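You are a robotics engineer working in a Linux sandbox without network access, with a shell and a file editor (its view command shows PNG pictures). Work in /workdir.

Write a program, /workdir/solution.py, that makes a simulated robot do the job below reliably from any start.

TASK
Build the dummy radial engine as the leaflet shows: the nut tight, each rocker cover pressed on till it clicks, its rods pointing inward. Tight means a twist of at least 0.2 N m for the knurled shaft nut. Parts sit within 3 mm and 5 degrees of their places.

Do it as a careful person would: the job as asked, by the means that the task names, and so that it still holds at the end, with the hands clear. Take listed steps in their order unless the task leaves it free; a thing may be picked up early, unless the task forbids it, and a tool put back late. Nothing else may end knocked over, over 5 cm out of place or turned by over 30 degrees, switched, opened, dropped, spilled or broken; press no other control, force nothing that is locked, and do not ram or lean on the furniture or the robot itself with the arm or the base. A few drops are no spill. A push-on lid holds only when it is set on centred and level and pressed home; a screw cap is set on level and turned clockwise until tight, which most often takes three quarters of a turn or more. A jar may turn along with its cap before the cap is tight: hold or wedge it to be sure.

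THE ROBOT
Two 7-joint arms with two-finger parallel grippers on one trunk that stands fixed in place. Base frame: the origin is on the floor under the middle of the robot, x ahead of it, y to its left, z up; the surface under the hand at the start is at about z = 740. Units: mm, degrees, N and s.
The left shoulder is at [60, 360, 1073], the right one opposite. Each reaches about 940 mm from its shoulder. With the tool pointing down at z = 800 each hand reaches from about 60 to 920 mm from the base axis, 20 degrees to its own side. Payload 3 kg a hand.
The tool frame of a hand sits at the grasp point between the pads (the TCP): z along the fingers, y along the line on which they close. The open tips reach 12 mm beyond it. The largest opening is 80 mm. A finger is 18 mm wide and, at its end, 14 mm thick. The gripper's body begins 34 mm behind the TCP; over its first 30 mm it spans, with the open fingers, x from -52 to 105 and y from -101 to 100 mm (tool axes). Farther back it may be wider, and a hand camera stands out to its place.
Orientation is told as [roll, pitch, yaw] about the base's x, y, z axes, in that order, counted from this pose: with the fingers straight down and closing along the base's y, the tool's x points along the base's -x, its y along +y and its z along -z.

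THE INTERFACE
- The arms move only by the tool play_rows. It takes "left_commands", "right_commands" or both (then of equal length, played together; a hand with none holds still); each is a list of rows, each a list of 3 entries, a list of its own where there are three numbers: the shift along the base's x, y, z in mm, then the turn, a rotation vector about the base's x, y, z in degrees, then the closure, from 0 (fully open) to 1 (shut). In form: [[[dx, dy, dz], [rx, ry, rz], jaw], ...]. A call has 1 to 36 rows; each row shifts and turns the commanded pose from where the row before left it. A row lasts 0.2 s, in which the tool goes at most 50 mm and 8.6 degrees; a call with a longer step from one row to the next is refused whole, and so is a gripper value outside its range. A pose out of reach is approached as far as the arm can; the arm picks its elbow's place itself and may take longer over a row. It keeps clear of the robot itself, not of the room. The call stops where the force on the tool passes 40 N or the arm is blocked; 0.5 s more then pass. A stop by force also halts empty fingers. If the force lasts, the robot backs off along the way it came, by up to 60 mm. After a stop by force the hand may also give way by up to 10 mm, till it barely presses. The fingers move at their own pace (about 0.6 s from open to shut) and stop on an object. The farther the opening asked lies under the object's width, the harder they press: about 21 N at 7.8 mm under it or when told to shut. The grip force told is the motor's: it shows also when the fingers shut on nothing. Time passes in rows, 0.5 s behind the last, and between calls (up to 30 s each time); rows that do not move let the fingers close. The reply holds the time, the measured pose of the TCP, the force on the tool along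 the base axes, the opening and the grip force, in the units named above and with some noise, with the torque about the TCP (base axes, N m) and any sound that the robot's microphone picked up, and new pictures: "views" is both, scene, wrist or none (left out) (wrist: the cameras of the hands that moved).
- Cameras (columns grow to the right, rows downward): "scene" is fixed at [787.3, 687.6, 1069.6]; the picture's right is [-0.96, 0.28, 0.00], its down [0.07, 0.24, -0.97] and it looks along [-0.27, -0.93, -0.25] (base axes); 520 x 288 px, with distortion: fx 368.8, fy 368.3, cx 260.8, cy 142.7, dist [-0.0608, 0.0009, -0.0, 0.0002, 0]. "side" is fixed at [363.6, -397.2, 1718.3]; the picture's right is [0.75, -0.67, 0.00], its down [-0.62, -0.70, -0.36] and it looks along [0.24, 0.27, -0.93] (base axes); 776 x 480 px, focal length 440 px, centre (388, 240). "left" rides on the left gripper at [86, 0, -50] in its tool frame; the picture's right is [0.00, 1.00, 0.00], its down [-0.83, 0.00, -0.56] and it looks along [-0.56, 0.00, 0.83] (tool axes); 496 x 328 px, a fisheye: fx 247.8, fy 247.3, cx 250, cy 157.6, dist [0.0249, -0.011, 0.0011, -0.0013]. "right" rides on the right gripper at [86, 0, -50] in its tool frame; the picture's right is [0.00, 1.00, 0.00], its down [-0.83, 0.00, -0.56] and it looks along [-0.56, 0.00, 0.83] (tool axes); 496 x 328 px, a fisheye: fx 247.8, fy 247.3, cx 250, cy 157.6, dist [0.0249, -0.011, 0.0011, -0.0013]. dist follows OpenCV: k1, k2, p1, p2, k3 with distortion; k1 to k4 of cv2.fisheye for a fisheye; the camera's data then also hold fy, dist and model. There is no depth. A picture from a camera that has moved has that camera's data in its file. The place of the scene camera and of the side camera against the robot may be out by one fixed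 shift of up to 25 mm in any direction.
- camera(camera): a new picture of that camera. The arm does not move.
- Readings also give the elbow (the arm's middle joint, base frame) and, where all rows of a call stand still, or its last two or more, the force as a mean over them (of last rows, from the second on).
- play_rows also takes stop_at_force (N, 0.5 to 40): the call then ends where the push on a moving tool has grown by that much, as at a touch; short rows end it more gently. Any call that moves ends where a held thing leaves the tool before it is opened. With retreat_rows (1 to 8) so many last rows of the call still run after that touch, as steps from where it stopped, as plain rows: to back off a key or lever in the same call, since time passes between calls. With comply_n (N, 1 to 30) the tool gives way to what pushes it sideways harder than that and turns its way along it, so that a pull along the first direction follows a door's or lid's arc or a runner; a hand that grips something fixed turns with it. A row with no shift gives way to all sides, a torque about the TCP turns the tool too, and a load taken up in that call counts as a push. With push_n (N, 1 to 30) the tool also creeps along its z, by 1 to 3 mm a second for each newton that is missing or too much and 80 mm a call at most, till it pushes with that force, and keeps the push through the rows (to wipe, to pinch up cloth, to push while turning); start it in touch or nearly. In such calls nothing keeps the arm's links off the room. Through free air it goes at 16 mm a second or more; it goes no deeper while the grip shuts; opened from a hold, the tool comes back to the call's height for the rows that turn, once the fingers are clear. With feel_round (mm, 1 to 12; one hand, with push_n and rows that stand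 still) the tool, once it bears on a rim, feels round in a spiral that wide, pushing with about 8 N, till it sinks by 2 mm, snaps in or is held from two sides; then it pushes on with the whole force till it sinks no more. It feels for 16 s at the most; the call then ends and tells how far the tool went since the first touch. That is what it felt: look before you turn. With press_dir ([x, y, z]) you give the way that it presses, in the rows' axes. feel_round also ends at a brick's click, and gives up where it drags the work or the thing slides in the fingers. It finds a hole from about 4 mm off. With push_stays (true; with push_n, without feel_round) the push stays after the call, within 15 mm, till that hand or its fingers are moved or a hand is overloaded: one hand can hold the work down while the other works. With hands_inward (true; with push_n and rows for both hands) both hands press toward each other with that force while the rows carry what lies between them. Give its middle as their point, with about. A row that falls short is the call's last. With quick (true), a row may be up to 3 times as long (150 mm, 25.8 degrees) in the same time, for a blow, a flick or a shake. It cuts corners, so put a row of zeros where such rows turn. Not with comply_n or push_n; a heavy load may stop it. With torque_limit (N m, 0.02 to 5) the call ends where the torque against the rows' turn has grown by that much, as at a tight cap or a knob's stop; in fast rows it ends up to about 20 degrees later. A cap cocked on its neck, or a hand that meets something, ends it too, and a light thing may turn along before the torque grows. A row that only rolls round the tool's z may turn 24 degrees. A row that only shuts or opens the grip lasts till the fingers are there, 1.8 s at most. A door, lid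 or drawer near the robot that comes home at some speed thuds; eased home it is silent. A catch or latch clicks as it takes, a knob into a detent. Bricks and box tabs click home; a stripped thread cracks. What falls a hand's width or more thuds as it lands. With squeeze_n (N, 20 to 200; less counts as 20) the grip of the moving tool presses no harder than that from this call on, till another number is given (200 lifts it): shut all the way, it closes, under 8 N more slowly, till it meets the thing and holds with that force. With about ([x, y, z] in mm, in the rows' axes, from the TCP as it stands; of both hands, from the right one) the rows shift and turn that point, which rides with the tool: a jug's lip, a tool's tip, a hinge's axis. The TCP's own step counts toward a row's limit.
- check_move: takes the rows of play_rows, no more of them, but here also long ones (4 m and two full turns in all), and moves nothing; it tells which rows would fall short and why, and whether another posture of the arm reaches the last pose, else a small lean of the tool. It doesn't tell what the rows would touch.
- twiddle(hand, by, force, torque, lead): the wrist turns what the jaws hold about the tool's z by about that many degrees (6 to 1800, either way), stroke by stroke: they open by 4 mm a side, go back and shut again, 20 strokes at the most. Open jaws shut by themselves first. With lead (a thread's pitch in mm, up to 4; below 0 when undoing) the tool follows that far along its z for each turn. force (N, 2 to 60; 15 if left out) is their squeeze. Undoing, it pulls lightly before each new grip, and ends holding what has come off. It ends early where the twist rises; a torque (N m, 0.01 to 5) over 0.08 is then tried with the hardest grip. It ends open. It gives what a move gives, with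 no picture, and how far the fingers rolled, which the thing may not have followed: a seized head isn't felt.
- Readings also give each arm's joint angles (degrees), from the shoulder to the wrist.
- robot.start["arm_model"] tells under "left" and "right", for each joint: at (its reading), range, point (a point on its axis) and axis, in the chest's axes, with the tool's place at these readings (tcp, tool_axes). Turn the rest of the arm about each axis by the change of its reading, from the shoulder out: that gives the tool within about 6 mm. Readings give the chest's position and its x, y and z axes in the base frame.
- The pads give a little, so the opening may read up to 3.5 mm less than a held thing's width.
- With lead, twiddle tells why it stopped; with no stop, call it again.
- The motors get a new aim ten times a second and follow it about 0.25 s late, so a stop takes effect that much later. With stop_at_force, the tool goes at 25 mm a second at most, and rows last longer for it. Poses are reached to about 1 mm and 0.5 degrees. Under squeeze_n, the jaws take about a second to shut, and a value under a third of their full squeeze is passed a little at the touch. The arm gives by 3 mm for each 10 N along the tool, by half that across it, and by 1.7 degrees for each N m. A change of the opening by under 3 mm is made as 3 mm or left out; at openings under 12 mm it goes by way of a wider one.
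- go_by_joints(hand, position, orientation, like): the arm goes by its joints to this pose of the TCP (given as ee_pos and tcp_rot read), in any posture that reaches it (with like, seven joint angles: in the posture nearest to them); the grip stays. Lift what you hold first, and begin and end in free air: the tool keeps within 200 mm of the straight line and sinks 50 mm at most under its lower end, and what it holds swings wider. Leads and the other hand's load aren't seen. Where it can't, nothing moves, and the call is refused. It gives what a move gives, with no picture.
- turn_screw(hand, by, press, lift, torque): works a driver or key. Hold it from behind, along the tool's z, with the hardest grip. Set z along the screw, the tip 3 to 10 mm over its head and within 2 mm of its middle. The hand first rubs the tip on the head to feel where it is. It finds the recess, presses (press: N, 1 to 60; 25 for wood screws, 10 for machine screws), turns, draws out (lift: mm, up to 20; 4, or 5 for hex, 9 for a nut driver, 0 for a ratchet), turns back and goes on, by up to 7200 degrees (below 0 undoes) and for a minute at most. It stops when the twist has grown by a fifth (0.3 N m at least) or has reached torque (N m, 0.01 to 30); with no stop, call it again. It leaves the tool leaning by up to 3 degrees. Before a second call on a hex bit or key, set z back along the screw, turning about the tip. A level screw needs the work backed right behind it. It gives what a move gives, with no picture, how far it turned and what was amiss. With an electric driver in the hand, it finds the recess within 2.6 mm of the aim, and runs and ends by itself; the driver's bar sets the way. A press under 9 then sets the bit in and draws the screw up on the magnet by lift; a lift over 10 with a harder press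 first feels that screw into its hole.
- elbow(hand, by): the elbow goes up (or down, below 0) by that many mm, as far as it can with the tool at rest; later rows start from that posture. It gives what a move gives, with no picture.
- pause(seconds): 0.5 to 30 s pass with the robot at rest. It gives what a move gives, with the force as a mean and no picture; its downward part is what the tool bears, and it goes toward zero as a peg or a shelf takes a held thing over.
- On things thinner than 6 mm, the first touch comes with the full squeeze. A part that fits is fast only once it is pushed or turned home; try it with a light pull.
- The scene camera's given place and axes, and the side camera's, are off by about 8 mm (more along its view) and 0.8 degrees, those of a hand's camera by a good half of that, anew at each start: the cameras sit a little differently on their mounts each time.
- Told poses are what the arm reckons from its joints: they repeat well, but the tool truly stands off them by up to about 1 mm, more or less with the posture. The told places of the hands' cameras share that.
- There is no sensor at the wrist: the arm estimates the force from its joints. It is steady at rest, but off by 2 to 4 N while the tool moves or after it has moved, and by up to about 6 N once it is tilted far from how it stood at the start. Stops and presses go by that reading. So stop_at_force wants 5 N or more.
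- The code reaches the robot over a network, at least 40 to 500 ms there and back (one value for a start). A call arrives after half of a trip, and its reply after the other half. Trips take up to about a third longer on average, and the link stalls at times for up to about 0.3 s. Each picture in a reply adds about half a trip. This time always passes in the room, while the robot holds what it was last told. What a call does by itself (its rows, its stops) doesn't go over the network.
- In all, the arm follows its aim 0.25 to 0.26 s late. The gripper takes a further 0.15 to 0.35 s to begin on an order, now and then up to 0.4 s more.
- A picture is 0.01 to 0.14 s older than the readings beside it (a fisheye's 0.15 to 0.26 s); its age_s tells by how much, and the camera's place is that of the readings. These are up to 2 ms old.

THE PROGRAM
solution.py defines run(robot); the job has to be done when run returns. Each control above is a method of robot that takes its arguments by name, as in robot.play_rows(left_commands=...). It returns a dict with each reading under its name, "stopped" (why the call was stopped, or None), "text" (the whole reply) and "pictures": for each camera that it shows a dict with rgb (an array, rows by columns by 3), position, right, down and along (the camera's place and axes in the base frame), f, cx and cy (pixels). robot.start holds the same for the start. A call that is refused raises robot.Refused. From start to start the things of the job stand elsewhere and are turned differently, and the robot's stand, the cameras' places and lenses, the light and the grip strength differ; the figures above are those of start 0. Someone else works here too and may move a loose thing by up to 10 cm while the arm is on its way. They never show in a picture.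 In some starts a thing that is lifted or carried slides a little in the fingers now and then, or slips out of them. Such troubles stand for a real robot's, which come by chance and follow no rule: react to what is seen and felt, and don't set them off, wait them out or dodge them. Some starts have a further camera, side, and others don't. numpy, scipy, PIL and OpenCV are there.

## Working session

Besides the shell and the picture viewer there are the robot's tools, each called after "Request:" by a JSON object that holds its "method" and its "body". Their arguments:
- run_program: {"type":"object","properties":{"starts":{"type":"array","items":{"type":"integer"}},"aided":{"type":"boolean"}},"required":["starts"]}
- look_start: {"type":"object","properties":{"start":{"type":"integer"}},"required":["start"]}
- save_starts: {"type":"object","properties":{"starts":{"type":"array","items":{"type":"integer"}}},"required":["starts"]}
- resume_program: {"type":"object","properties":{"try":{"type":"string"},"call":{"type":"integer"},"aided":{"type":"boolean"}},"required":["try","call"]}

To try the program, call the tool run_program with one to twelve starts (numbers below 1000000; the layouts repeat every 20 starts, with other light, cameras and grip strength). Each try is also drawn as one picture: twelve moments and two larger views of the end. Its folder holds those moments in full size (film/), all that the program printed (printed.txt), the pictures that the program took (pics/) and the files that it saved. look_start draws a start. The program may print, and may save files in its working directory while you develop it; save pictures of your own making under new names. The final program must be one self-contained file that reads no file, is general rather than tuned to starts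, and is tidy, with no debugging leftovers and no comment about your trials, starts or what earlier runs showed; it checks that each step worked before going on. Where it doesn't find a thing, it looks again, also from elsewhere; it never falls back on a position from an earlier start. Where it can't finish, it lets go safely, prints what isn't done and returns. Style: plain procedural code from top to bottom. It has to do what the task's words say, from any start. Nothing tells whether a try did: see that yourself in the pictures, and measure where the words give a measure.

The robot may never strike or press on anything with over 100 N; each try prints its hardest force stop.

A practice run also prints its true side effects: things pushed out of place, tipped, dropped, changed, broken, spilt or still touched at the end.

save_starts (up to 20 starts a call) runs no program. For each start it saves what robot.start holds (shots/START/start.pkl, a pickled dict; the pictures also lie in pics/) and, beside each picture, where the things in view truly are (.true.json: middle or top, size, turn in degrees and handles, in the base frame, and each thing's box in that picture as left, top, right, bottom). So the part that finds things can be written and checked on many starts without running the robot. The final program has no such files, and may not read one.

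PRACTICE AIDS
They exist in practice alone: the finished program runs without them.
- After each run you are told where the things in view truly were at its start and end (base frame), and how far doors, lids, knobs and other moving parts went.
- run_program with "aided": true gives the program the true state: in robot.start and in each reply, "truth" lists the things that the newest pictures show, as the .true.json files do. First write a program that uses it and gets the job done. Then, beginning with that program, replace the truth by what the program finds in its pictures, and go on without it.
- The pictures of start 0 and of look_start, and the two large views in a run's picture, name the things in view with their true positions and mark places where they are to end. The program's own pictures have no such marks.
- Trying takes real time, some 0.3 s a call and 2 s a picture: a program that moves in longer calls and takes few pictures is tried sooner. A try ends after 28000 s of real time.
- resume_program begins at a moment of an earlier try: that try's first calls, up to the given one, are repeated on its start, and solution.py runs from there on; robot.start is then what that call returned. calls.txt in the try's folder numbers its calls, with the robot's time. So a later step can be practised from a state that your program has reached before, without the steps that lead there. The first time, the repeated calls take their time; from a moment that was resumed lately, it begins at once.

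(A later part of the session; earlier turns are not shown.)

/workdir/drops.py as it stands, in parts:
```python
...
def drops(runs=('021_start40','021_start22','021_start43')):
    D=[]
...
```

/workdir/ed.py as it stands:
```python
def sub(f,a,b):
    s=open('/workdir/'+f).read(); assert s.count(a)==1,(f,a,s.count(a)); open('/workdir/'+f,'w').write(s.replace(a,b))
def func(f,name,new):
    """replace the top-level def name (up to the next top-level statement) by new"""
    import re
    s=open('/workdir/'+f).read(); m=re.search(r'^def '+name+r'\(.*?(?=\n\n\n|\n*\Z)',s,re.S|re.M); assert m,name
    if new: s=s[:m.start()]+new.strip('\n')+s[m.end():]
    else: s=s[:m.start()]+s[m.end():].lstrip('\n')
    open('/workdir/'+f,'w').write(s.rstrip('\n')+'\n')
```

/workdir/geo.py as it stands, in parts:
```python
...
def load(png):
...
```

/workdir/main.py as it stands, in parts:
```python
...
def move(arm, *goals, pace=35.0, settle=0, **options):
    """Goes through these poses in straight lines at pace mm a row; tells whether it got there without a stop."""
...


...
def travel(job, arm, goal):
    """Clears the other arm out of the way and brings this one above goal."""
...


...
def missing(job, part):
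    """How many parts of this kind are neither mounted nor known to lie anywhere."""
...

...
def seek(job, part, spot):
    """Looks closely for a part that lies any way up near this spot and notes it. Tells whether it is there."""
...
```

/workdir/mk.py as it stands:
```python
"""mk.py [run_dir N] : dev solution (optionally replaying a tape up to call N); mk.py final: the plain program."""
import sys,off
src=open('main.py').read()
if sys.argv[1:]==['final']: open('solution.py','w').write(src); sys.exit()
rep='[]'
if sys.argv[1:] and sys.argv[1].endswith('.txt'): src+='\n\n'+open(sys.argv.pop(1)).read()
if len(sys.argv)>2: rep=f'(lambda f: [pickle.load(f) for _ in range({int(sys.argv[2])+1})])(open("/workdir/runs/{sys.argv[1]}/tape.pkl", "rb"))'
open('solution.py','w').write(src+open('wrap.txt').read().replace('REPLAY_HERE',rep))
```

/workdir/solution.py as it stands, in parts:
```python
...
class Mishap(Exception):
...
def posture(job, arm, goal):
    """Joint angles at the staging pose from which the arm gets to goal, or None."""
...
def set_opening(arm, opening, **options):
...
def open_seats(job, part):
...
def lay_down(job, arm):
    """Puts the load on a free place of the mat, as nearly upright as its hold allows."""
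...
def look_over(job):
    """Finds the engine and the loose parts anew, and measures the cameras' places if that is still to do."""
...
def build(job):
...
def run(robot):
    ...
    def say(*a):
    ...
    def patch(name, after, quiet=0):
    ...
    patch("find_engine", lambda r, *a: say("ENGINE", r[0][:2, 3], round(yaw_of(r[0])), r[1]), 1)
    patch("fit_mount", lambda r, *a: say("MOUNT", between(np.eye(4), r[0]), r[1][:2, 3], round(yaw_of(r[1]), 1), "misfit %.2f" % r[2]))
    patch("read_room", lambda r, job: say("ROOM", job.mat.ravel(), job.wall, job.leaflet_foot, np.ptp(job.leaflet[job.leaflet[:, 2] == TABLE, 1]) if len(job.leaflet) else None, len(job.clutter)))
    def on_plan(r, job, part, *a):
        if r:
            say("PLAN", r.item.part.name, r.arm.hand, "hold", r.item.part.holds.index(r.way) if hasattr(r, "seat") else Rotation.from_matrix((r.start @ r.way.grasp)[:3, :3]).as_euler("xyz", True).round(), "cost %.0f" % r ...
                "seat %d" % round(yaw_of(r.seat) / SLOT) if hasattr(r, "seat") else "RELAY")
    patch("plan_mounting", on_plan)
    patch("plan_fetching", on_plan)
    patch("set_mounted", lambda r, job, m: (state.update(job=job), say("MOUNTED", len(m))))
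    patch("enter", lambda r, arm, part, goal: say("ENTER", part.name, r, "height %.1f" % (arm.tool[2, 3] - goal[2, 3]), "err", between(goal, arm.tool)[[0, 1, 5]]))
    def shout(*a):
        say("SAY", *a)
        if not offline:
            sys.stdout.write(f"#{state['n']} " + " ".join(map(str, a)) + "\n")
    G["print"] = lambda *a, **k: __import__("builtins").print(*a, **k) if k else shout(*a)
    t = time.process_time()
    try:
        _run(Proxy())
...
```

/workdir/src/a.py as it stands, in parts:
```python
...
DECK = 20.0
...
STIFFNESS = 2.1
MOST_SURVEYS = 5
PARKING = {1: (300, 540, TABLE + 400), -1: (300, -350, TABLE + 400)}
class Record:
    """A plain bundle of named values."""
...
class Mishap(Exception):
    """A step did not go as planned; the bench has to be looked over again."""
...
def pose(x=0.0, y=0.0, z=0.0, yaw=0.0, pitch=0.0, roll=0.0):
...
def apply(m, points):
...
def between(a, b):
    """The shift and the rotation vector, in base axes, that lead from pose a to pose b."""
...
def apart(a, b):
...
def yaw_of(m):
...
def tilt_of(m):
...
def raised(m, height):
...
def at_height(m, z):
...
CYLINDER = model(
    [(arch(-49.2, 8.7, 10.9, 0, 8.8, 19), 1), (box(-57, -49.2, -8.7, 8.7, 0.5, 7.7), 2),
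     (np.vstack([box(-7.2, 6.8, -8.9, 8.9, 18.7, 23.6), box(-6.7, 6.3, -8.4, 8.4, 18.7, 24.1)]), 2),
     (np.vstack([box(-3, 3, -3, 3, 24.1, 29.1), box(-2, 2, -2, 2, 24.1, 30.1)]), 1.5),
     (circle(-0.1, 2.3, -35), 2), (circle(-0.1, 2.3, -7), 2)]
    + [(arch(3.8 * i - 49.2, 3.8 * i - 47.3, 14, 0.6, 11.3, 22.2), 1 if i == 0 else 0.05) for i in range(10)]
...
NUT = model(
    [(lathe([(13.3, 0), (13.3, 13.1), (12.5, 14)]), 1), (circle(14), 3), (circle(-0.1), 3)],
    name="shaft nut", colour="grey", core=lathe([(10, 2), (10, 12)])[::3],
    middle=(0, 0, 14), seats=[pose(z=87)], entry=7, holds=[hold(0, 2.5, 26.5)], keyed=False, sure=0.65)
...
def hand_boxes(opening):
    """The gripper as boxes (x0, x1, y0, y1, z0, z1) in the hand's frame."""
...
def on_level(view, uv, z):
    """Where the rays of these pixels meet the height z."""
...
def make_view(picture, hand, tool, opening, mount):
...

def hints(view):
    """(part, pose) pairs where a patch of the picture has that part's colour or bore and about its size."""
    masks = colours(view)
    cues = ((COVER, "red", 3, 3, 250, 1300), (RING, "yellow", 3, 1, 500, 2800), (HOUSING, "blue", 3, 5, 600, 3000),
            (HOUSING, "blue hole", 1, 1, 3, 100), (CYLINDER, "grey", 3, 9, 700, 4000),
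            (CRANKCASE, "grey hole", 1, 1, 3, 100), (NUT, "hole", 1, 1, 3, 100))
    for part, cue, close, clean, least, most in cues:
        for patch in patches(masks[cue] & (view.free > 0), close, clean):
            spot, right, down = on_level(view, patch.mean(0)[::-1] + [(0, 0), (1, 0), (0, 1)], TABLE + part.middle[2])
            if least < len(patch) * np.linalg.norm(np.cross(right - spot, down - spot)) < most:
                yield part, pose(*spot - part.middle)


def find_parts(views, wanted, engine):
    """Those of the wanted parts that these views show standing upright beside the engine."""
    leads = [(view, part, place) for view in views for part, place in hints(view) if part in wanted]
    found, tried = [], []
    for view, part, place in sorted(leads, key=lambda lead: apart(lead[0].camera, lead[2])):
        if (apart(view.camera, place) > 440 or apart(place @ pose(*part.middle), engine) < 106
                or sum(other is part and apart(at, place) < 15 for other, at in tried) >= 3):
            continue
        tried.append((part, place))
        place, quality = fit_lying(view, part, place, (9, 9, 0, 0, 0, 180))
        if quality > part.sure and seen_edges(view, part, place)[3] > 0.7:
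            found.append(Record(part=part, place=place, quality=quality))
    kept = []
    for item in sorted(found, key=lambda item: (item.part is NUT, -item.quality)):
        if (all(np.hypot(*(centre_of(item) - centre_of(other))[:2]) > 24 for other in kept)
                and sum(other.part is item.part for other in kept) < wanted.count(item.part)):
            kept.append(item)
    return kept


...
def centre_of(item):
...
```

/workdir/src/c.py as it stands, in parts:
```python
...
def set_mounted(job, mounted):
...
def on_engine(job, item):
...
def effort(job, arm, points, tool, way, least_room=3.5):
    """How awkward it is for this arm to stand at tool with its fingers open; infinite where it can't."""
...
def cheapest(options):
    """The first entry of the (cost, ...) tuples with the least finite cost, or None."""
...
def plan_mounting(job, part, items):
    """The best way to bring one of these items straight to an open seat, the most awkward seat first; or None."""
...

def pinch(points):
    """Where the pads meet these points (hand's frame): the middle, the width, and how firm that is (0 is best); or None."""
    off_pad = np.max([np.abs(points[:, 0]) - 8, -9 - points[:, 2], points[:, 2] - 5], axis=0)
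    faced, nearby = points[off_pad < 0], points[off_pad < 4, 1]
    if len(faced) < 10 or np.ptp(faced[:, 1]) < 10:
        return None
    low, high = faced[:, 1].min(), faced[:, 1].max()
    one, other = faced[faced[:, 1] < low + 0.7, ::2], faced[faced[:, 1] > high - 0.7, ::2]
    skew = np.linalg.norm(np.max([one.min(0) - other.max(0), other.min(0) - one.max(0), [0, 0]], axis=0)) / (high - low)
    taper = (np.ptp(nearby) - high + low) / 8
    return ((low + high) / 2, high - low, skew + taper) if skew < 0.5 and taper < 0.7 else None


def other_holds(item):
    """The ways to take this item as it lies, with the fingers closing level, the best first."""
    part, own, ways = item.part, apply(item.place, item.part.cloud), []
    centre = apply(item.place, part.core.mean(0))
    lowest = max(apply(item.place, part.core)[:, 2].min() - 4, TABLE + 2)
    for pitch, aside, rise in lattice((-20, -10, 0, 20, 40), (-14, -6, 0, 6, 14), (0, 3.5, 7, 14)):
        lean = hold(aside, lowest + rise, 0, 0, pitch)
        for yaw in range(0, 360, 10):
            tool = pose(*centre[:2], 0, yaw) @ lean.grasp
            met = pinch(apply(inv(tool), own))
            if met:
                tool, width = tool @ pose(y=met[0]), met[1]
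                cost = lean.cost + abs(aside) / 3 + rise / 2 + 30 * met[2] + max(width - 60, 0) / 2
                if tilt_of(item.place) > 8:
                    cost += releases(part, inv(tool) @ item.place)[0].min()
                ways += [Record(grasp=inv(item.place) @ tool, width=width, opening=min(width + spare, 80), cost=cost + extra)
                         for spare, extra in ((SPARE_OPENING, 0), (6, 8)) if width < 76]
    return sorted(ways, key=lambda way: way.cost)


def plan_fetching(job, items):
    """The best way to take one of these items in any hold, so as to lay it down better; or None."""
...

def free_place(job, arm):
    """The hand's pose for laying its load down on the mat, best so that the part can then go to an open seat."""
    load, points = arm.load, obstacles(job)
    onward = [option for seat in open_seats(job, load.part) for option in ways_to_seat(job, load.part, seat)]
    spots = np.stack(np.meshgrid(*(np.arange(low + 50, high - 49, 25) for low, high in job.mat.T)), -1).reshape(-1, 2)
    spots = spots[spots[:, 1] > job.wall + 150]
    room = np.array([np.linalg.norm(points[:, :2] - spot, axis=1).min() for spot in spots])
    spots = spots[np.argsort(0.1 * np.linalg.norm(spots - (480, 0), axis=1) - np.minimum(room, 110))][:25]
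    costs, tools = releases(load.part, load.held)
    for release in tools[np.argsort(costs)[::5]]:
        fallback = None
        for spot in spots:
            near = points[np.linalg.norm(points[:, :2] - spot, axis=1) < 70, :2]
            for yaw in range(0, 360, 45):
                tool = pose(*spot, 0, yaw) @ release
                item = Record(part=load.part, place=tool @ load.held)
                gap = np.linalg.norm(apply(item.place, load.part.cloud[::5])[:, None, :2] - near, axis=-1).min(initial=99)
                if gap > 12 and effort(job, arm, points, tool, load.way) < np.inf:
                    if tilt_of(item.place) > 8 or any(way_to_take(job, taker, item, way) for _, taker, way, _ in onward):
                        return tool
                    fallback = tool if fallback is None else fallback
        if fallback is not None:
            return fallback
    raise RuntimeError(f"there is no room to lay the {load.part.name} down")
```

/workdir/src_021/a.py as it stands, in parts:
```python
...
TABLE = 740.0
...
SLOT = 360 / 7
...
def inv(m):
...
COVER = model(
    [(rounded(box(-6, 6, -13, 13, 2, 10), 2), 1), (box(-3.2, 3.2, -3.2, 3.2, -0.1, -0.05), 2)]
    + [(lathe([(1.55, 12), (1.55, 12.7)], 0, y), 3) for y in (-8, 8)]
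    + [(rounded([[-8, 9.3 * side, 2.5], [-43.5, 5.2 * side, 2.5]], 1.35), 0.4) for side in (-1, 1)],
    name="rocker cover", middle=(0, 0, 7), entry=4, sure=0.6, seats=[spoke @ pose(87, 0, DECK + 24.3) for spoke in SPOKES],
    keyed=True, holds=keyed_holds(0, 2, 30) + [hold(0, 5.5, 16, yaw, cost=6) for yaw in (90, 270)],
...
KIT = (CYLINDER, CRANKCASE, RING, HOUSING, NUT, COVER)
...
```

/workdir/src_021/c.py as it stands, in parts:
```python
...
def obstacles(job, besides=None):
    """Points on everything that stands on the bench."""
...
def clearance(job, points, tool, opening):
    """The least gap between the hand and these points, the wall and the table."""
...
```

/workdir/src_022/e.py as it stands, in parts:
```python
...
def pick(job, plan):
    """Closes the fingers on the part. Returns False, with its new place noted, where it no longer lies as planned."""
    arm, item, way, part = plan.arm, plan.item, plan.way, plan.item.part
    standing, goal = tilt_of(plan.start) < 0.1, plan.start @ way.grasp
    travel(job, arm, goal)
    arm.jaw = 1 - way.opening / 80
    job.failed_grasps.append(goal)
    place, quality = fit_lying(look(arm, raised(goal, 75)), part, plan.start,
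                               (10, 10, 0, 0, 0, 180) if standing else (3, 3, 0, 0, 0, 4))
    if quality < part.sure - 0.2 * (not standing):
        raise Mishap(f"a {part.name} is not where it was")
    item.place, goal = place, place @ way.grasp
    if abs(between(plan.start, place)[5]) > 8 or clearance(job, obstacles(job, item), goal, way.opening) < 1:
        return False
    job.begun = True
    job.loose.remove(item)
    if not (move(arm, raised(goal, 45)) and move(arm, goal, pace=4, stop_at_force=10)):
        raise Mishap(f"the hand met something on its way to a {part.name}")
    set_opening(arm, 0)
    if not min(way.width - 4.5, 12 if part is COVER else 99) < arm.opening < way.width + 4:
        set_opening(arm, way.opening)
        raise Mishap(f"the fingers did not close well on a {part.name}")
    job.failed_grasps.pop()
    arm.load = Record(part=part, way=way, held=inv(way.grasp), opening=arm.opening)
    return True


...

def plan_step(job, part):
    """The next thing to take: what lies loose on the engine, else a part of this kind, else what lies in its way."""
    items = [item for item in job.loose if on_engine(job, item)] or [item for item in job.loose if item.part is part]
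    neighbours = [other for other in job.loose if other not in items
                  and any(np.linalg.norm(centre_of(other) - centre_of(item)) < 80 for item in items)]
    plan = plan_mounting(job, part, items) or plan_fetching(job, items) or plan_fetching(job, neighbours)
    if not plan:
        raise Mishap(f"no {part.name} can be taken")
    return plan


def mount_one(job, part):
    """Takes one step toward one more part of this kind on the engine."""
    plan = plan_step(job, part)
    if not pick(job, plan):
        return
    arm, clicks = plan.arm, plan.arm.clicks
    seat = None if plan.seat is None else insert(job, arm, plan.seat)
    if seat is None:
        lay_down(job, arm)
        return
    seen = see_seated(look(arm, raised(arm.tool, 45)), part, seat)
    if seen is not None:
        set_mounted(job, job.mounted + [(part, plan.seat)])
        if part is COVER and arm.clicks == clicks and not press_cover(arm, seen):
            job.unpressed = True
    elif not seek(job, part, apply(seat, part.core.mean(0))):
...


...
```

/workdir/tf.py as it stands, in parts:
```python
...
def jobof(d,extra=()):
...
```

```bash
cd /workdir; export OMP_NUM_THREADS=1 OPENBLAS_NUM_THREADS=1
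python3 - <<'EOF'
from ed import *
func('src/c.py','pinch','''
def pinch(points):
    """Where the pads meet these points (hand's frame): the middle, the width, and how loosely (0 is best); or None."""
    outside = np.max([np.abs(points[:, 0]) - 5.5, -8.5 - points[:, 2], points[:, 2] - 3], axis=0)
    inner = points[outside < 0]
    if len(inner) < 6 or np.ptp(inner[:, 1]) < 10:
        return None
    low, high, faced = inner[:, 1].min(), inner[:, 1].max(), points[outside < 3.5, 1]
    one, other = inner[inner[:, 1] < low + 0.7, ::2], inner[inner[:, 1] > high - 0.7, ::2]
    skew = np.linalg.norm(np.max([one.min(0) - other.max(0), other.min(0) - one.max(0), [0, 0]], axis=0)) / (high - low)
    taper = (np.ptp(points[outside < 6, 1]) - high + low) / 12
    return ((faced.min() + faced.max()) / 2, np.ptp(faced), skew + taper) if skew < 0.5 and taper < 0.7 else None
''')
sub('src/c.py','''                cost = lean.cost + abs(aside) / 3 + rise / 2 + 30 * met[2] + max(width - 60, 0) / 2
''','''                cost = lean.cost + abs(aside) / 3 + rise / 2 + 30 * met[2] + 25 * (part is COVER and width > 36)
''')
EOF
timeout 570 python3 tmp1.py | grep -v direct
cat > tmp2.py <<'EOF'
from tf import *
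D=drops()
e=lambda m:Rotation.from_matrix(m[:3,:3]).as_euler('xyz',True).round()
for i,p,q in pickle.load(open('fallen.pkl','rb')):
    if i not in (12,15): continue
    d=D[i]; part=KIT[d['kind']]; it=Record(part=part,place=p); job=jobof(d,[it])
    l=inv(job.plate)@p; print(i,'on plate',l[:3,3],'az',np.degrees(np.arctan2(l[1,3],l[0,3]))%SLOT,'rel yaw',yaw_of(l)-np.degrees(np.arctan2(l[1,3],l[0,3])))
    pts=obstacles(job,it); rows=[]
    for way in other_holds(it):
        tool=p@way.grasp; b=hand_boxes(way.opening)
        c=clearance(job,pts,tool,way.opening)
        if c>0.05: rows.append((c,round(way.width),round(way.opening),e(tool),round(tool[2,3]-TABLE),np.round([gap(pts,tool,b[k:k+1]) for k in range(len(b))],1)))
    for r in sorted(rows,key=lambda r:-r[0])[:10]: print('   %.1f'%r[0],*r[1:])
EOF
timeout 300 python3 tmp2.py
```

```text
0 cylinder [ 635. -219.  774.] [  -0.   -0. -136.] tilt 0 r 88:  right w 35.56837766306944 [ 0.  0. 60.] cost 14 -> at [428. -79. 759.] [0. 0. 0.] tilt 0 fall 0 t 9
1 cylinder [739. -45. 754.] [0. 0. 8.] tilt 0 r 141:  right w 31.87951732611009 [ 0.  0. 10.] cost 7 -> at [428. -79. 762.] [0. 0. 0.] tilt 0 fall 0 t 4
3 cylinder [ 609. -126.  782.] [  0.   0. -85.] tilt 1 r 20:  right w 58.522337741252386 [   0.   40. -170.] cost 16 -> at [478.  21. 758.] [ 0. 40.  0.] tilt 1 fall 0 t 5
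5 ignition ring [ 606. -345.  753.] [ 10. -13.   1.] tilt 16 r 215:  right w 59.43818312045505 [ 0.  0. 20.] cost 3 -> at [478.  21. 754.] [0. 4. 0.] tilt 12 fall 1 t 3
8 rocker cover [ 603. -345.  757.] [ 34.  28. -50.] tilt 43 r 215:  right w 31.1112954921997 [ 0.  0. 80.] cost 13 -> at [478.  21. 756.] [ 0. 42.  0.] tilt 3 fall 2 t 2
10 rocker cover [ 691. -245.  756.] [89.  1. 40.] tilt 89 r 130:  right w 17.22650801471997 [  0. -20. 140.] cost 18 -> at [478.  21. 766.] [ 0. 52.  0.] tilt 20 fall 3 t 2
12 rocker cover [554. -78. 768.] [-180.   28.   85.] tilt 152 r 79:  NONE
14 rocker cover [518. -53. 747.] [  0.   0. -59.] tilt 0 r 118:  right w 32.43874202731834 [  0. -10. -30.] cost 2 -> at [474.  65. 756.] [  0. -10.   0.] tilt 0 fall 0 t 5
15 rocker cover [ 700. -125.  766.] [ -2.   0. 111.] tilt 2 r 80:  NONE
17 cylinder [ 472. -135.  753.] [-131.   -5.  -29.] tilt 131 r 136:  right w 63.712864944689045 [   0.  -10. -150.] cost 49 -> at [424. -79. 788.] [  0.  76. 180.] tilt 51 fall 17 t 3
18 cylinder [ 455. -284.  752.] [141.  -5. -23.] tilt 140 r 215:  right w 67.74385940071585 [  0. -20.  60.] cost 47 -> at [424. -54. 788.] [ 0. 76. 45.] tilt 46 fall 20 t 3
21 gear housing [ 502. -299.  760.] [ -1. -13.   0.] tilt 13 r 198:  right w 44.009581143904086 [0. 0. 0.] cost 3 -> at [449.  21. 755.] [ 0. 10.  0.] tilt 3 fall 6 t 2
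22 shaft nut [ 619. -249.  753.] [ 94. -69. -62.] tilt 92 r 116:  right w 24.92561784865063 [ -0. -20.  20.] cost 36 -> at [449.  21. 770.] [ 0. 56.  0.] tilt 20 fall 13 t 4
24 rocker cover [738. -92. 745.] [-180.    2.  156.] tilt 177 r 136:  right w 30.591141279161775 [  0.   0. -20.] cost 102 -> at [449.  21. 788.] [ 0. 76.  0.] tilt 106 fall 3 t 6
12 on plate [70.68 34.22 34.47] az 25.83244175105312 rel yaw -89.87054612948347
15 on plate [-80.64   1.46  19.44] az 24.6751703952731 rel yaw -216.10870378246028
```

```bash
cd /workdir; export OMP_NUM_THREADS=1 OPENBLAS_NUM_THREADS=1
python3 - <<'EOF'
from ed import *
sub('src/a.py','''def hints(view):
    """(part, pose) pairs where a patch of the picture has that part's colour or bore and about its size."""''','''def hints(view, engine):
    """(part, pose) pairs where a patch of the picture has that part's colour or bore and about its size.

    On the engine's plate only the nut counts, which mirrors the plate and so can't be found there by its colour.
    """''')
sub('src/a.py','''            spot, right, down = on_level(view, patch.mean(0)[::-1] + [(0, 0), (1, 0), (0, 1)], TABLE + part.middle[2])
            if least < len(patch) * np.linalg.norm(np.cross(right - spot, down - spot)) < most:
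                yield part, pose(*spot - part.middle)
''','''            for floor, nearest, farthest in [(TABLE, 105, np.inf)] + [(TABLE + DECK, 55, 102)] * (part is NUT):
                spot, right, down = on_level(view, patch.mean(0)[::-1] + [(0, 0), (1, 0), (0, 1)], floor + part.middle[2])
                if (least < len(patch) * np.linalg.norm(np.cross(right - spot, down - spot)) < most
                        and nearest < np.hypot(*(spot - engine[:3, 3])[:2]) < farthest):
                    yield part, pose(*spot - part.middle)
''')
sub('src/a.py','''    """Those of the wanted parts that these views show standing upright beside the engine."""
    leads = [(view, part, place) for view in views for part, place in hints(view) if part in wanted]''','''    """Those of the wanted parts that these views show standing upright."""
    leads = [(view, part, place) for view in views for part, place in hints(view, engine) if part in wanted]''')
sub('src/a.py','''        if (apart(view.camera, place) > 440 or apart(place @ pose(*part.middle), engine) < 106
                or sum(other is part and apart(at, place) < 15 for other, at in tried) >= 3):''','''        if apart(view.camera, place) > 440 or sum(other is part and apart(at, place) < 15 for other, at in tried) >= 3:''')
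sub('src/c.py','''def free_place(job, arm):''','''def plan_dragging(job, items):
    """The best way to set the shut fingertips on one of these items and draw it toward the open; or None."""
    plans = []
    for item in items:
        points, own, centre = obstacles(job, item), apply(item.place, item.part.cloud), centre_of(item)[:2]
        top = own[np.linalg.norm(own[:, :2] - centre, axis=1) < 16, 2].max()
        away = centre - job.plate[:2, 3]
        away = away if np.hypot(*away) < 160 else job.mat.mean(0) - centre
        shift = pose(*18 * away / np.hypot(*away))
        for pitch, roll in ((0, 0), (20, 0), (-20, 0), (0, 25), (0, -25)):
            way = Record(opening=0, cost=2 * bool(pitch or roll))
            for yaw in range(0, 360, 15):
                tool = pose(*centre, top - 3, yaw, pitch, roll) @ pose(-9 * np.sign(pitch), 14 * np.sign(roll), 12)
                if clearance(job, points, shift @ tool, 0) > 0.5:
                    plans += [(effort(job, arm, points, tool, way, 0.5),
                               Record(arm=arm, item=item, way=None, start=tool, end=shift @ tool)) for arm in job.arms]
    best = cheapest(plans)
    return best and best[1]


def free_place(job, arm):''')
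func('src/e.py','plan_step','''
def drag(job, plan):
    """Draws a part that the fingers can't get round a little way toward the open."""
    arm, item = plan.arm, plan.item
    travel(job, arm, plan.start)
    arm.jaw = 1.0
    job.failed_grasps.append(plan.start)
    job.loose.remove(item)
    if move(arm, at_height(plan.start, arm.aim[2, 3]), settle=2) and move(arm, raised(plan.start, 15)):
        move(arm, plan.start, plan.end, pace=3)
    if not seek(job, item.part, centre_of(item) + between(plan.start, plan.end)[:3]):
        raise Mishap(f"a {item.part.name} is not where it was drawn to")


def plan_step(job, part):
    """The next thing to move: what lies loose on the engine, else a part of this kind, else what lies in its way."""
    items = [item for item in job.loose if on_engine(job, item)] or [item for item in job.loose if item.part is part]
    neighbours = [other for other in job.loose if other not in items
                  and any(np.linalg.norm(centre_of(other) - centre_of(item)) < 70 for item in items)]
    plan = (plan_mounting(job, part, items) or plan_fetching(job, items) or plan_fetching(job, neighbours)
            or plan_dragging(job, items))
    if not plan:
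        raise Mishap(f"no {part.name} can be taken")
    return plan
''')
sub('src/e.py','''    plan = plan_step(job, part)
    if not pick(job, plan):
        return
''','''    plan = plan_step(job, part)
    if plan.way is None:
        drag(job, plan)
        return
    if not pick(job, plan):
        return
''')
sub('src/e.py','''    if not min(way.width - 4.5, 12 if part is COVER else 99) < arm.opening < way.width + 4:''','''    if not (8 if part is COVER or plan.seat is None else way.width - 4.5) < arm.opening < way.width + 4:''')
EOF
cat > tmp2.py <<'EOF'
from tf import *
D=drops()
e=lambda m:Rotation.from_matrix(m[:3,:3]).as_euler('xyz',True).round()
d=D[11]; V=[make_view(*r) for r in d['views']]; print([(i.place[:3,3],i.quality) for i in find_parts(V,[NUT],d['plate'])])
for i,p,q in pickle.load(open('fallen.pkl','rb')):
    if i not in (12,15): continue
    d=D[i]; part=KIT[d['kind']]
    for ncov in (0,6):
        it=Record(part=part,place=p); job=jobof(d,[it]); t=time.time()
        set_mounted(job,[m for m in job.mounted if m[0] not in (COVER,NUT)]+[(NUT,pose(z=80))]+[(COVER,s) for s in COVER.seats[:ncov]])
        for k in range(3):
            plan=plan_fetching(job,[it])
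            if plan: print(i,ncov,k,'fetch',e(plan.start@plan.way.grasp),plan.way.width,plan.way.opening); break
            plan=plan_dragging(job,[it])
            if not plan: print(i,ncov,k,'NONE'); break
            print(i,ncov,k,'drag',plan.arm.hand,e(plan.start),clearance(job,obstacles(job,it),plan.start,0),'t %.0f'%(time.time()-t))
            it.place=plan.end@inv(plan.start)@it.place
EOF
timeout 500 python3 tmp2.py
```

```text
[(array([ 636.35, -176.43,  760.  ]), np.float64(0.8041024519556396))]
12 0 0 drag right [-25.   0. 120.] 9.542227858880983 t 13
12 0 1 fetch [ -0. -20. -20.] 20.116878457814934 34.116878457814934
12 6 0 drag right [-25.   0.  90.] 7.507010567642475 t 19
12 6 1 fetch [ -0. -20. -20.] 20.116878457814963 34.11687845781496
15 0 0 drag right [ 0.  0. 15.] 4.590807049630172 t 21
15 0 1 fetch [   0.  -10. -160.] 15.994215614437053 29.994215614437053
15 6 0 drag right [25.  0. 60.] 4.355354138123701 t 24
15 6 1 fetch [  0.   0. 150.] 31.52581163862442 45.52581163862442
```

```bash
cd /workdir; export OMP_NUM_THREADS=1 OPENBLAS_NUM_THREADS=1
sed -i 's/^MOST_SURVEYS = 5/MOST_SURVEYS = 14/' src/a.py
python3 - <<'EOF'
from ed import *
sub('wrap.txt','''    patch("plan_fetching", on_plan)
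''','''    patch("plan_fetching", on_plan)
    patch("plan_dragging", lambda r, *a: say("DRAG", r and (r.arm.hand, r.start[:3, 3], Rotation.from_matrix(r.start[:3, :3]).as_euler("xyz", True).round(), r.end[:3, 3])))
''')
sub('wrap.txt','''"cost %.0f" % r.way.cost,''','''"cost %.0f w %.0f/%.0f" % (r.way.cost, r.way.width, r.way.opening),''')
EOF
cat > inject.txt <<'EOF'
def work(job):
    import os
    number = int(os.getcwd().split("start")[-1])
    rng = np.random.default_rng(number + SEED)
    G = globals()
    script = SCRIPTS[number]
    flips = script.get("flips", [])
    drops = {k: list(v) for k, v in script.get("drops", {}).items()}
    real_insert = insert

    def throw(arm, where):
        part = arm.load.part
        for n in range(500):
            if where == "flip":
                spot = rng.uniform(job.mat[0] + (120, 150), job.mat[1] - (120, 60))
                if np.linalg.norm(obstacles(job)[:, :2] - spot, axis=1).min() < 70 - n / 20:
                    continue
                roll = part is CYLINDER or rng.random() < 0.4
                goal = pose(*spot, TABLE + (125 if roll else 85), rng.uniform(-180, 180), 0 if roll else 85, 85 * roll)
            else:
                spot = apply(job.plate @ pose(yaw=rng.uniform(0, 360) if where == "engine" else SLOT * (rng.integers(7) + 0.5)), (rng.uniform(20, 100) if where == "engine" else rng.uniform(60, 85), 0, 0))
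                goal = pose(*spot[:2], TABLE + (135 if where == "engine" else 85), rng.uniform(-180, 180))
            if posture(job, arm, goal) is not None and clearance(job, obstacles(job), goal, 80) > 12:
                break
        travel(job, arm, goal)
        move(arm, goal)
        arm.load = None
        set_opening(arm, 80)
        print("DROP", part.name, where, spot[:2].round())
        raise Mishap("injected")

    def insert_or_drop(job, arm, seat):
        part = arm.load.part
        todo = drops.get(part.name[:3], [])
        if todo and todo[0][0] <= len(part.seats) - len(open_seats(job, part)):
            throw(arm, todo.pop(0)[1])
        return real_insert(job, arm, seat)
    G["insert"] = insert_or_drop
    tries = 0
    for _ in range(30):
        try:
            look_over(job)
            while "flips" in script:
                down = [i for i in job.loose if tilt_of(i.place) > 8]
                if down and tries < 6:
                    tries += 1
                    plan = plan_fetching(job, down)
                    if not plan:
                        print("NO HOLD"); tries = 9
                    elif pick(job, plan):
                        lay_down(job, plan.arm)
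                    continue
                print("RIGHTED" if not down else "GAVE UP", tries, [missing(job, p) for p in KIT])
                if not flips or down:
                    return
                tries = 0
                part = next(p for p in KIT if p.name[:3] == flips[0])
                plan = plan_fetching(job, [i for i in job.loose if i.part is part][:2])
                if pick(job, plan):
                    flips.pop(0)
                    throw(plan.arm, "flip")
            if "last" in script:
                G["KIT"] = KIT[:script["last"]]
            build(job)
            return
        except Mishap as mishap:
            print("Looking again:", mishap)


SEED = 0
SCRIPTS = {
    22: dict(flips=["cyl", "roc", "roc", "cyl", "sha", "gea", "roc"]),
    23: dict(flips=["roc", "cyl", "cra", "roc", "ign", "cyl", "gea"]),
    45: dict(drops={"cyl": [(1, "engine"), (3, "engine"), (6, "engine")], "cra": [(0, "engine")], "gea": [(0, "engine")]}, last=4),
    0: dict(drops={"roc": [(0, "wedge"), (1, "engine"), (3, "wedge"), (5, "engine")]}),
}
EOF
sed -i 's/                G\["KIT"\] = KIT\[:script\["last"\]\]/                for part in KIT[:script["last"]]:\n                    while open_seats(job, part):\n                        mount_one(job, part)\n                return/' inject.txt
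python3 mk.py inject.txt; python3 -c "import ast;ast.parse(open('solution.py').read())"
```

```text
(no output)
```

Request:
{"method": "run_program", "body": {"starts": [22,23,45,0]}}

```text
start 22: the program ran to its end; ended at 2392 s after 878 calls; force stops 1, the hardest at 40 N; side effects: re nose on the floor; re nut on the floor; picture: runs/022_start22/film.png
truly, at the start (base frame, mm): engine backplate middle [632.0, -83.0, 787.0], turned -96.0 degrees; finned cylinder middle [461.0, -52.0, 755.0], turned -2.0 degrees; finned cylinder middle [551.0, 67.0, 755.0], turned 16.0 degrees; finned cylinder middle [456.0, 105.0, 755.0], turned 17.0 degrees; finned cylinder middle [694.0, 105.0, 755.0], turned 34.0 degrees; finned cylinder middle [482.0, 188.0, 755.0], turned 3.0 degrees; finned cylinder middle [594.0, 215.0, 755.0], turned 2.0 degrees; finned cylinder middle [473.0, 296.0, 755.0], turned -17.0 degrees; crankcase front middle [753.0, 251.0, 754.0], turned -139.0 degrees; ignition ring middle [739.0, -319.0, 744.0], turned -77.0 degrees; gear housing middle [630.0, 286.0, 752.0], turned 74.0 degrees; rocker cover middle [461.0, -209.0, 746.0], turned -35.0 degrees; rocker cover middle [606.0, -229.0, 746.0], turned 4.0 degrees; rocker cover middle [505.0, -285.0, 746.0], turned -3.0 degrees; rocker cover middle [595.0, -296.0, 746.0], turned -16.0 degrees; rocker cover middle [472.0, -344.0, 746.0], turned -5.0 degrees
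truly, at the end (base frame, mm): engine backplate middle [632.0, -83.0, 787.0], turned -96.0 degrees; finned cylinder middle [457.0, -68.0, 755.0], turned 19.0 degrees; finned cylinder middle [551.0, 67.0, 755.0], turned 16.0 degrees; finned cylinder middle [472.0, 114.0, 755.0], turned 152.0 degrees; finned cylinder middle [693.0, 114.0, 755.0], turned 75.0 degrees; finned cylinder middle [479.0, 193.0, 755.0], turned 11.0 degrees; finned cylinder middle [594.0, 215.0, 755.0], turned 1.0 degrees; finned cylinder middle [473.0, 296.0, 755.0], turned -17.0 degrees; crankcase front middle [753.0, 251.0, 754.0], turned -139.0 degrees; ignition ring middle [739.0, -319.0, 744.0], turned -77.0 degrees; gear housing middle [175.0, -496.0, 12.0], turned 92.0 degrees; rocker cover middle [461.0, -209.0, 746.0], turned -35.0 degrees; rocker cover middle [606.0, -229.0, 746.0], turned 4.0 degrees; rocker cover middle [505.0, -328.0, 746.0], turned -23.0 degrees; rocker cover middle [595.0, -296.0, 746.0], turned -16.0 degrees; rocker cover middle [454.0, 14.0, 746.0], turned -25.0 degrees
#61 RIGHTED 0 [0, 0, 0, 0, 0, 0]
#68 Looking again: the left arm does not reach a place
#91 RIGHTED 0 [0, 0, 0, 0, 0, 0]
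#98 Looking again: the right arm does not reach a place
#154 RIGHTED 0 [0, 0, 0, 0, 0, 0]
#164 DROP rocker cover flip [659.  16.]
#164 Looking again: injected
#262 RIGHTED 1 [0, 0, 0, 0, 0, 0]
#269 Looking again: the left arm does not reach a place
#292 RIGHTED 0 [0, 0, 0, 0, 0, 0]
#303 DROP shaft nut flip [ 606. -247.]
#303 Looking again: injected
#403 RIGHTED 0 [0, 0, 0, 0, 1, 0]
#412 DROP gear housing flip [602. 135.]
#412 Looking again: injected
#543 Looking again: the hand met something on its way to a gear housing
#645 Looking again: the right arm was stopped on its way
#680 Looking again: a gear housing is not where it was tipped
#763 RIGHTED 3 [0, 0, 0, 1, 1, 0]
#768 Looking again: the right arm does not reach a place
#876 RIGHTED 0 [0, 0, 0, 1, 1, 0]
#878 Not done: 7 x cylinder not mounted; 1 x crankcase front not mounted; 1 x ignition ring not mounted; 1 x gear housing not mounted; 1 x shaft nut not mounted; 7 x rocker cover not mounted; the nut is not tight

start 23: the program ran to its end; ended at 135 s after 67 calls; force stops 0; side effects: re cover4 is still touched; picture: runs/022_start23/film.png
truly, at the start (base frame, mm): engine backplate middle [608.0, -133.0, 787.0], turned -99.0 degrees; finned cylinder middle [433.0, -116.0, 755.0], turned -15.0 degrees; finned cylinder middle [543.0, 26.0, 755.0], turned 1.0 degrees; finned cylinder middle [455.0, 30.0, 755.0], turned -3.0 degrees; finned cylinder middle [584.0, 86.0, 755.0], turned 7.0 degrees; finned cylinder middle [448.0, 114.0, 755.0], turned -3.0 degrees; finned cylinder middle [649.0, 154.0, 755.0], turned -4.0 degrees; finned cylinder middle [504.0, 224.0, 755.0], turned -20.0 degrees; crankcase front middle [674.0, 74.0, 754.0], turned -90.0 degrees; ignition ring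 middle [661.0, -526.0, 744.0], turned 5.0 degrees; gear housing middle [679.0, 223.0, 752.0], turned 41.0 degrees; rocker cover middle [442.0, -247.0, 746.0], turned -9.0 degrees; rocker cover middle [612.0, -284.0, 746.0], turned 4.0 degrees; rocker cover middle [422.0, -316.0, 746.0], turned 31.0 degrees; rocker cover middle [511.0, -301.0, 746.0], turned -3.0 degrees; rocker cover middle [452.0, -396.0, 746.0], turned -5.0 degrees
truly, at the end (base frame, mm): engine backplate middle [608.0, -133.0, 787.0], turned -99.0 degrees; finned cylinder middle [433.0, -116.0, 755.0], turned -15.0 degrees; finned cylinder middle [543.0, 26.0, 755.0], turned 1.0 degrees; finned cylinder middle [455.0, 30.0, 755.0], turned -3.0 degrees; finned cylinder middle [584.0, 86.0, 755.0], turned 7.0 degrees; finned cylinder middle [448.0, 114.0, 755.0], turned -3.0 degrees; finned cylinder middle [649.0, 154.0, 755.0], turned -4.0 degrees; finned cylinder middle [504.0, 224.0, 755.0], turned -20.0 degrees; crankcase front middle [674.0, 74.0, 754.0], turned -90.0 degrees; ignition ring middle [661.0, -526.0, 744.0], turned 5.0 degrees; gear housing middle [679.0, 223.0, 752.0], turned 41.0 degrees; rocker cover middle [442.0, -247.0, 746.0], turned -9.0 degrees; rocker cover middle [612.0, -284.0, 746.0], turned 4.0 degrees; rocker cover middle [422.0, -316.0, 746.0], turned 31.0 degrees; rocker cover middle [511.0, -301.0, 746.0], turned -3.0 degrees; rocker cover middle [452.0, -396.0, 746.0], turned -5.0 degrees
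#61 RIGHTED 0 [0, 0, 0, 0, 0, 0]
#67 Traceback (most recent call last):
  File "solution.py", line 1724, in run
    _run(Proxy())
    ~~~~^^^^^^^^^
  File "solution.py", line 1550, in run
    work(job)
    ~~~~^^^^^
  File "solution.py", line 1619, in work
    throw(plan.arm, "flip")
    ~~~~~^^^^^^^^^^^^^^^^^^
  File "solution.py", line 1583, in throw
    travel(job, arm, goal)
                     ^^^^
UnboundLocalError: cannot access local variable 'goal' where it is not associated with a value

start 45: the program ran to its end; ended at 1729 s after 688 calls; force stops 0; side effects: none; picture: runs/022_start45/film.png
truly, at the start (base frame, mm): engine backplate middle [563.0, -87.0, 787.0], turned -90.0 degrees; finned cylinder middle [395.0, 6.0, 755.0], turned 19.0 degrees; finned cylinder middle [409.0, -58.0, 755.0], turned -5.0 degrees; finned cylinder middle [396.0, 109.0, 755.0], turned 3.0 degrees; finned cylinder middle [573.0, 95.0, 755.0], turned 2.0 degrees; finned cylinder middle [369.0, 165.0, 755.0], turned -3.0 degrees; finned cylinder middle [462.0, 170.0, 755.0], turned -11.0 degrees; finned cylinder middle [395.0, 242.0, 755.0], turned 22.0 degrees; crankcase front middle [724.0, 125.0, 754.0], turned 156.0 degrees; ignition ring middle [357.0, -135.0, 744.0], turned -85.0 degrees; gear housing middle [581.0, 240.0, 752.0], turned 120.0 degrees; rocker cover middle [355.0, -221.0, 746.0], turned -29.0 degrees; rocker cover middle [585.0, -265.0, 746.0], turned -12.0 degrees; rocker cover middle [381.0, -289.0, 746.0], turned 22.0 degrees; rocker cover middle [508.0, -276.0, 746.0], turned -24.0 degrees; rocker cover middle [399.0, -349.0, 746.0], turned 0.0 degrees
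truly, at the end (base frame, mm): engine backplate middle [538.0, -147.0, 787.0], turned -88.0 degrees; finned cylinder middle [522.0, -86.0, 775.0], turned 105.0 degrees; finned cylinder middle [483.0, -176.0, 775.0], turned -153.0 degrees; finned cylinder middle [481.0, -122.0, 775.0], turned 157.0 degrees; finned cylinder middle [576.0, -97.0, 775.0], turned 54.0 degrees; finned cylinder middle [527.0, -209.0, 775.0], turned -100.0 degrees; finned cylinder middle [601.0, -145.0, 775.0], turned 2.0 degrees; finned cylinder middle [580.0, -194.0, 775.0], turned -49.0 degrees; crankcase front middle [539.0, -147.0, 782.0], turned -81.0 degrees; ignition ring middle [539.0, -147.0, 786.0], turned -134.0 degrees; gear housing middle [539.0, -148.0, 808.0], turned -100.0 degrees; rocker cover middle [355.0, -221.0, 746.0], turned -29.0 degrees; rocker cover middle [585.0, -265.0, 746.0], turned -12.0 degrees; rocker cover middle [381.0, -289.0, 746.0], turned 22.0 degrees; rocker cover middle [508.0, -276.0, 746.0], turned -24.0 degrees; rocker cover middle [399.0, -349.0, 746.0], turned 0.0 degrees
#27 Looking again: the plate is not where it was
#105 DROP cylinder engine [ 483. -176.]
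#105 Looking again: injected
#218 DROP cylinder engine [ 563. -202.]
#218 Looking again: injected
#374 DROP cylinder engine [ 559. -211.]
#374 Looking again: injected
#460 DROP crankcase front engine [ 506. -210.]
#460 Looking again: injected
#573 DROP gear housing engine [ 485. -180.]
#573 Looking again: injected
#688 Not done: 1 x shaft nut not mounted; 7 x rocker cover not mounted; the nut is not tight

start 0: the program ran to its end; ended at 3344 s after 1166 calls; force stops 0; side effects: none; picture: runs/022_start0/film.png
truly, at the start (base frame, mm): engine backplate middle [628.0, -132.0, 787.0], turned -88.0 degrees; finned cylinder middle [462.0, -94.0, 755.0], turned 29.0 degrees; finned cylinder middle [545.0, 14.0, 755.0], turned 9.0 degrees; finned cylinder middle [405.0, -21.0, 755.0], turned 4.0 degrees; finned cylinder middle [680.0, 66.0, 755.0], turned 38.0 degrees; finned cylinder middle [439.0, 104.0, 755.0], turned -25.0 degrees; finned cylinder middle [556.0, 73.0, 755.0], turned -1.0 degrees; finned cylinder middle [438.0, 189.0, 755.0], turned 33.0 degrees; crankcase front middle [820.0, 111.0, 754.0], turned -86.0 degrees; ignition ring middle [708.0, -403.0, 744.0], turned -173.0 degrees; gear housing middle [709.0, 182.0, 752.0], turned -98.0 degrees; rocker cover middle [401.0, -198.0, 746.0], turned -16.0 degrees; rocker cover middle [683.0, -298.0, 746.0], turned -9.0 degrees; rocker cover middle [516.0, -281.0, 746.0], turned 20.0 degrees; rocker cover middle [603.0, -329.0, 746.0], turned 3.0 degrees; rocker cover middle [416.0, -290.0, 746.0], turned 0.0 degrees
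truly, at the end (base frame, mm): engine backplate middle [629.0, -132.0, 787.0], turned -93.0 degrees; finned cylinder middle [692.0, -135.0, 775.0], turned -4.0 degrees; finned cylinder middle [573.0, -103.0, 775.0], turned 152.0 degrees; finned cylinder middle [670.0, -85.0, 775.0], turned 49.0 degrees; finned cylinder middle [612.0, -193.0, 775.0], turned -106.0 degrees; finned cylinder middle [666.0, -183.0, 775.0], turned -54.0 degrees; finned cylinder middle [571.0, -157.0, 775.0], turned -159.0 degrees; finned cylinder middle [618.0, -70.0, 775.0], turned 100.0 degrees; crankcase front middle [628.0, -133.0, 782.0], turned -89.0 degrees; ignition ring middle [629.0, -133.0, 786.0], turned -175.0 degrees; gear housing middle [629.0, -133.0, 808.0], turned -102.0 degrees; rocker cover middle [697.0, -136.0, 790.0], turned -3.0 degrees; rocker cover middle [617.0, -65.0, 790.0], turned 100.0 degrees; rocker cover middle [568.0, -100.0, 790.0], turned 152.0 degrees; rocker cover middle [669.0, -188.0, 790.0], turned -54.0 degrees; rocker cover middle [565.0, -159.0, 790.0], turned -157.0 degrees
#300 DROP rocker cover wedge [ 579. -188.]
#300 Looking again: injected
#541 DROP rocker cover engine [ 588. -217.]
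#541 Looking again: injected
#646 DROP rocker cover wedge [650. -54.]
#646 Looking again: injected
#865 DROP rocker cover engine [ 579. -111.]
#865 Looking again: injected
#965 Looking again: the hand met something on its way to a rocker cover
#1037 Looking again: the fingers did not close well on a rocker cover
#1165 The engine is built.
```

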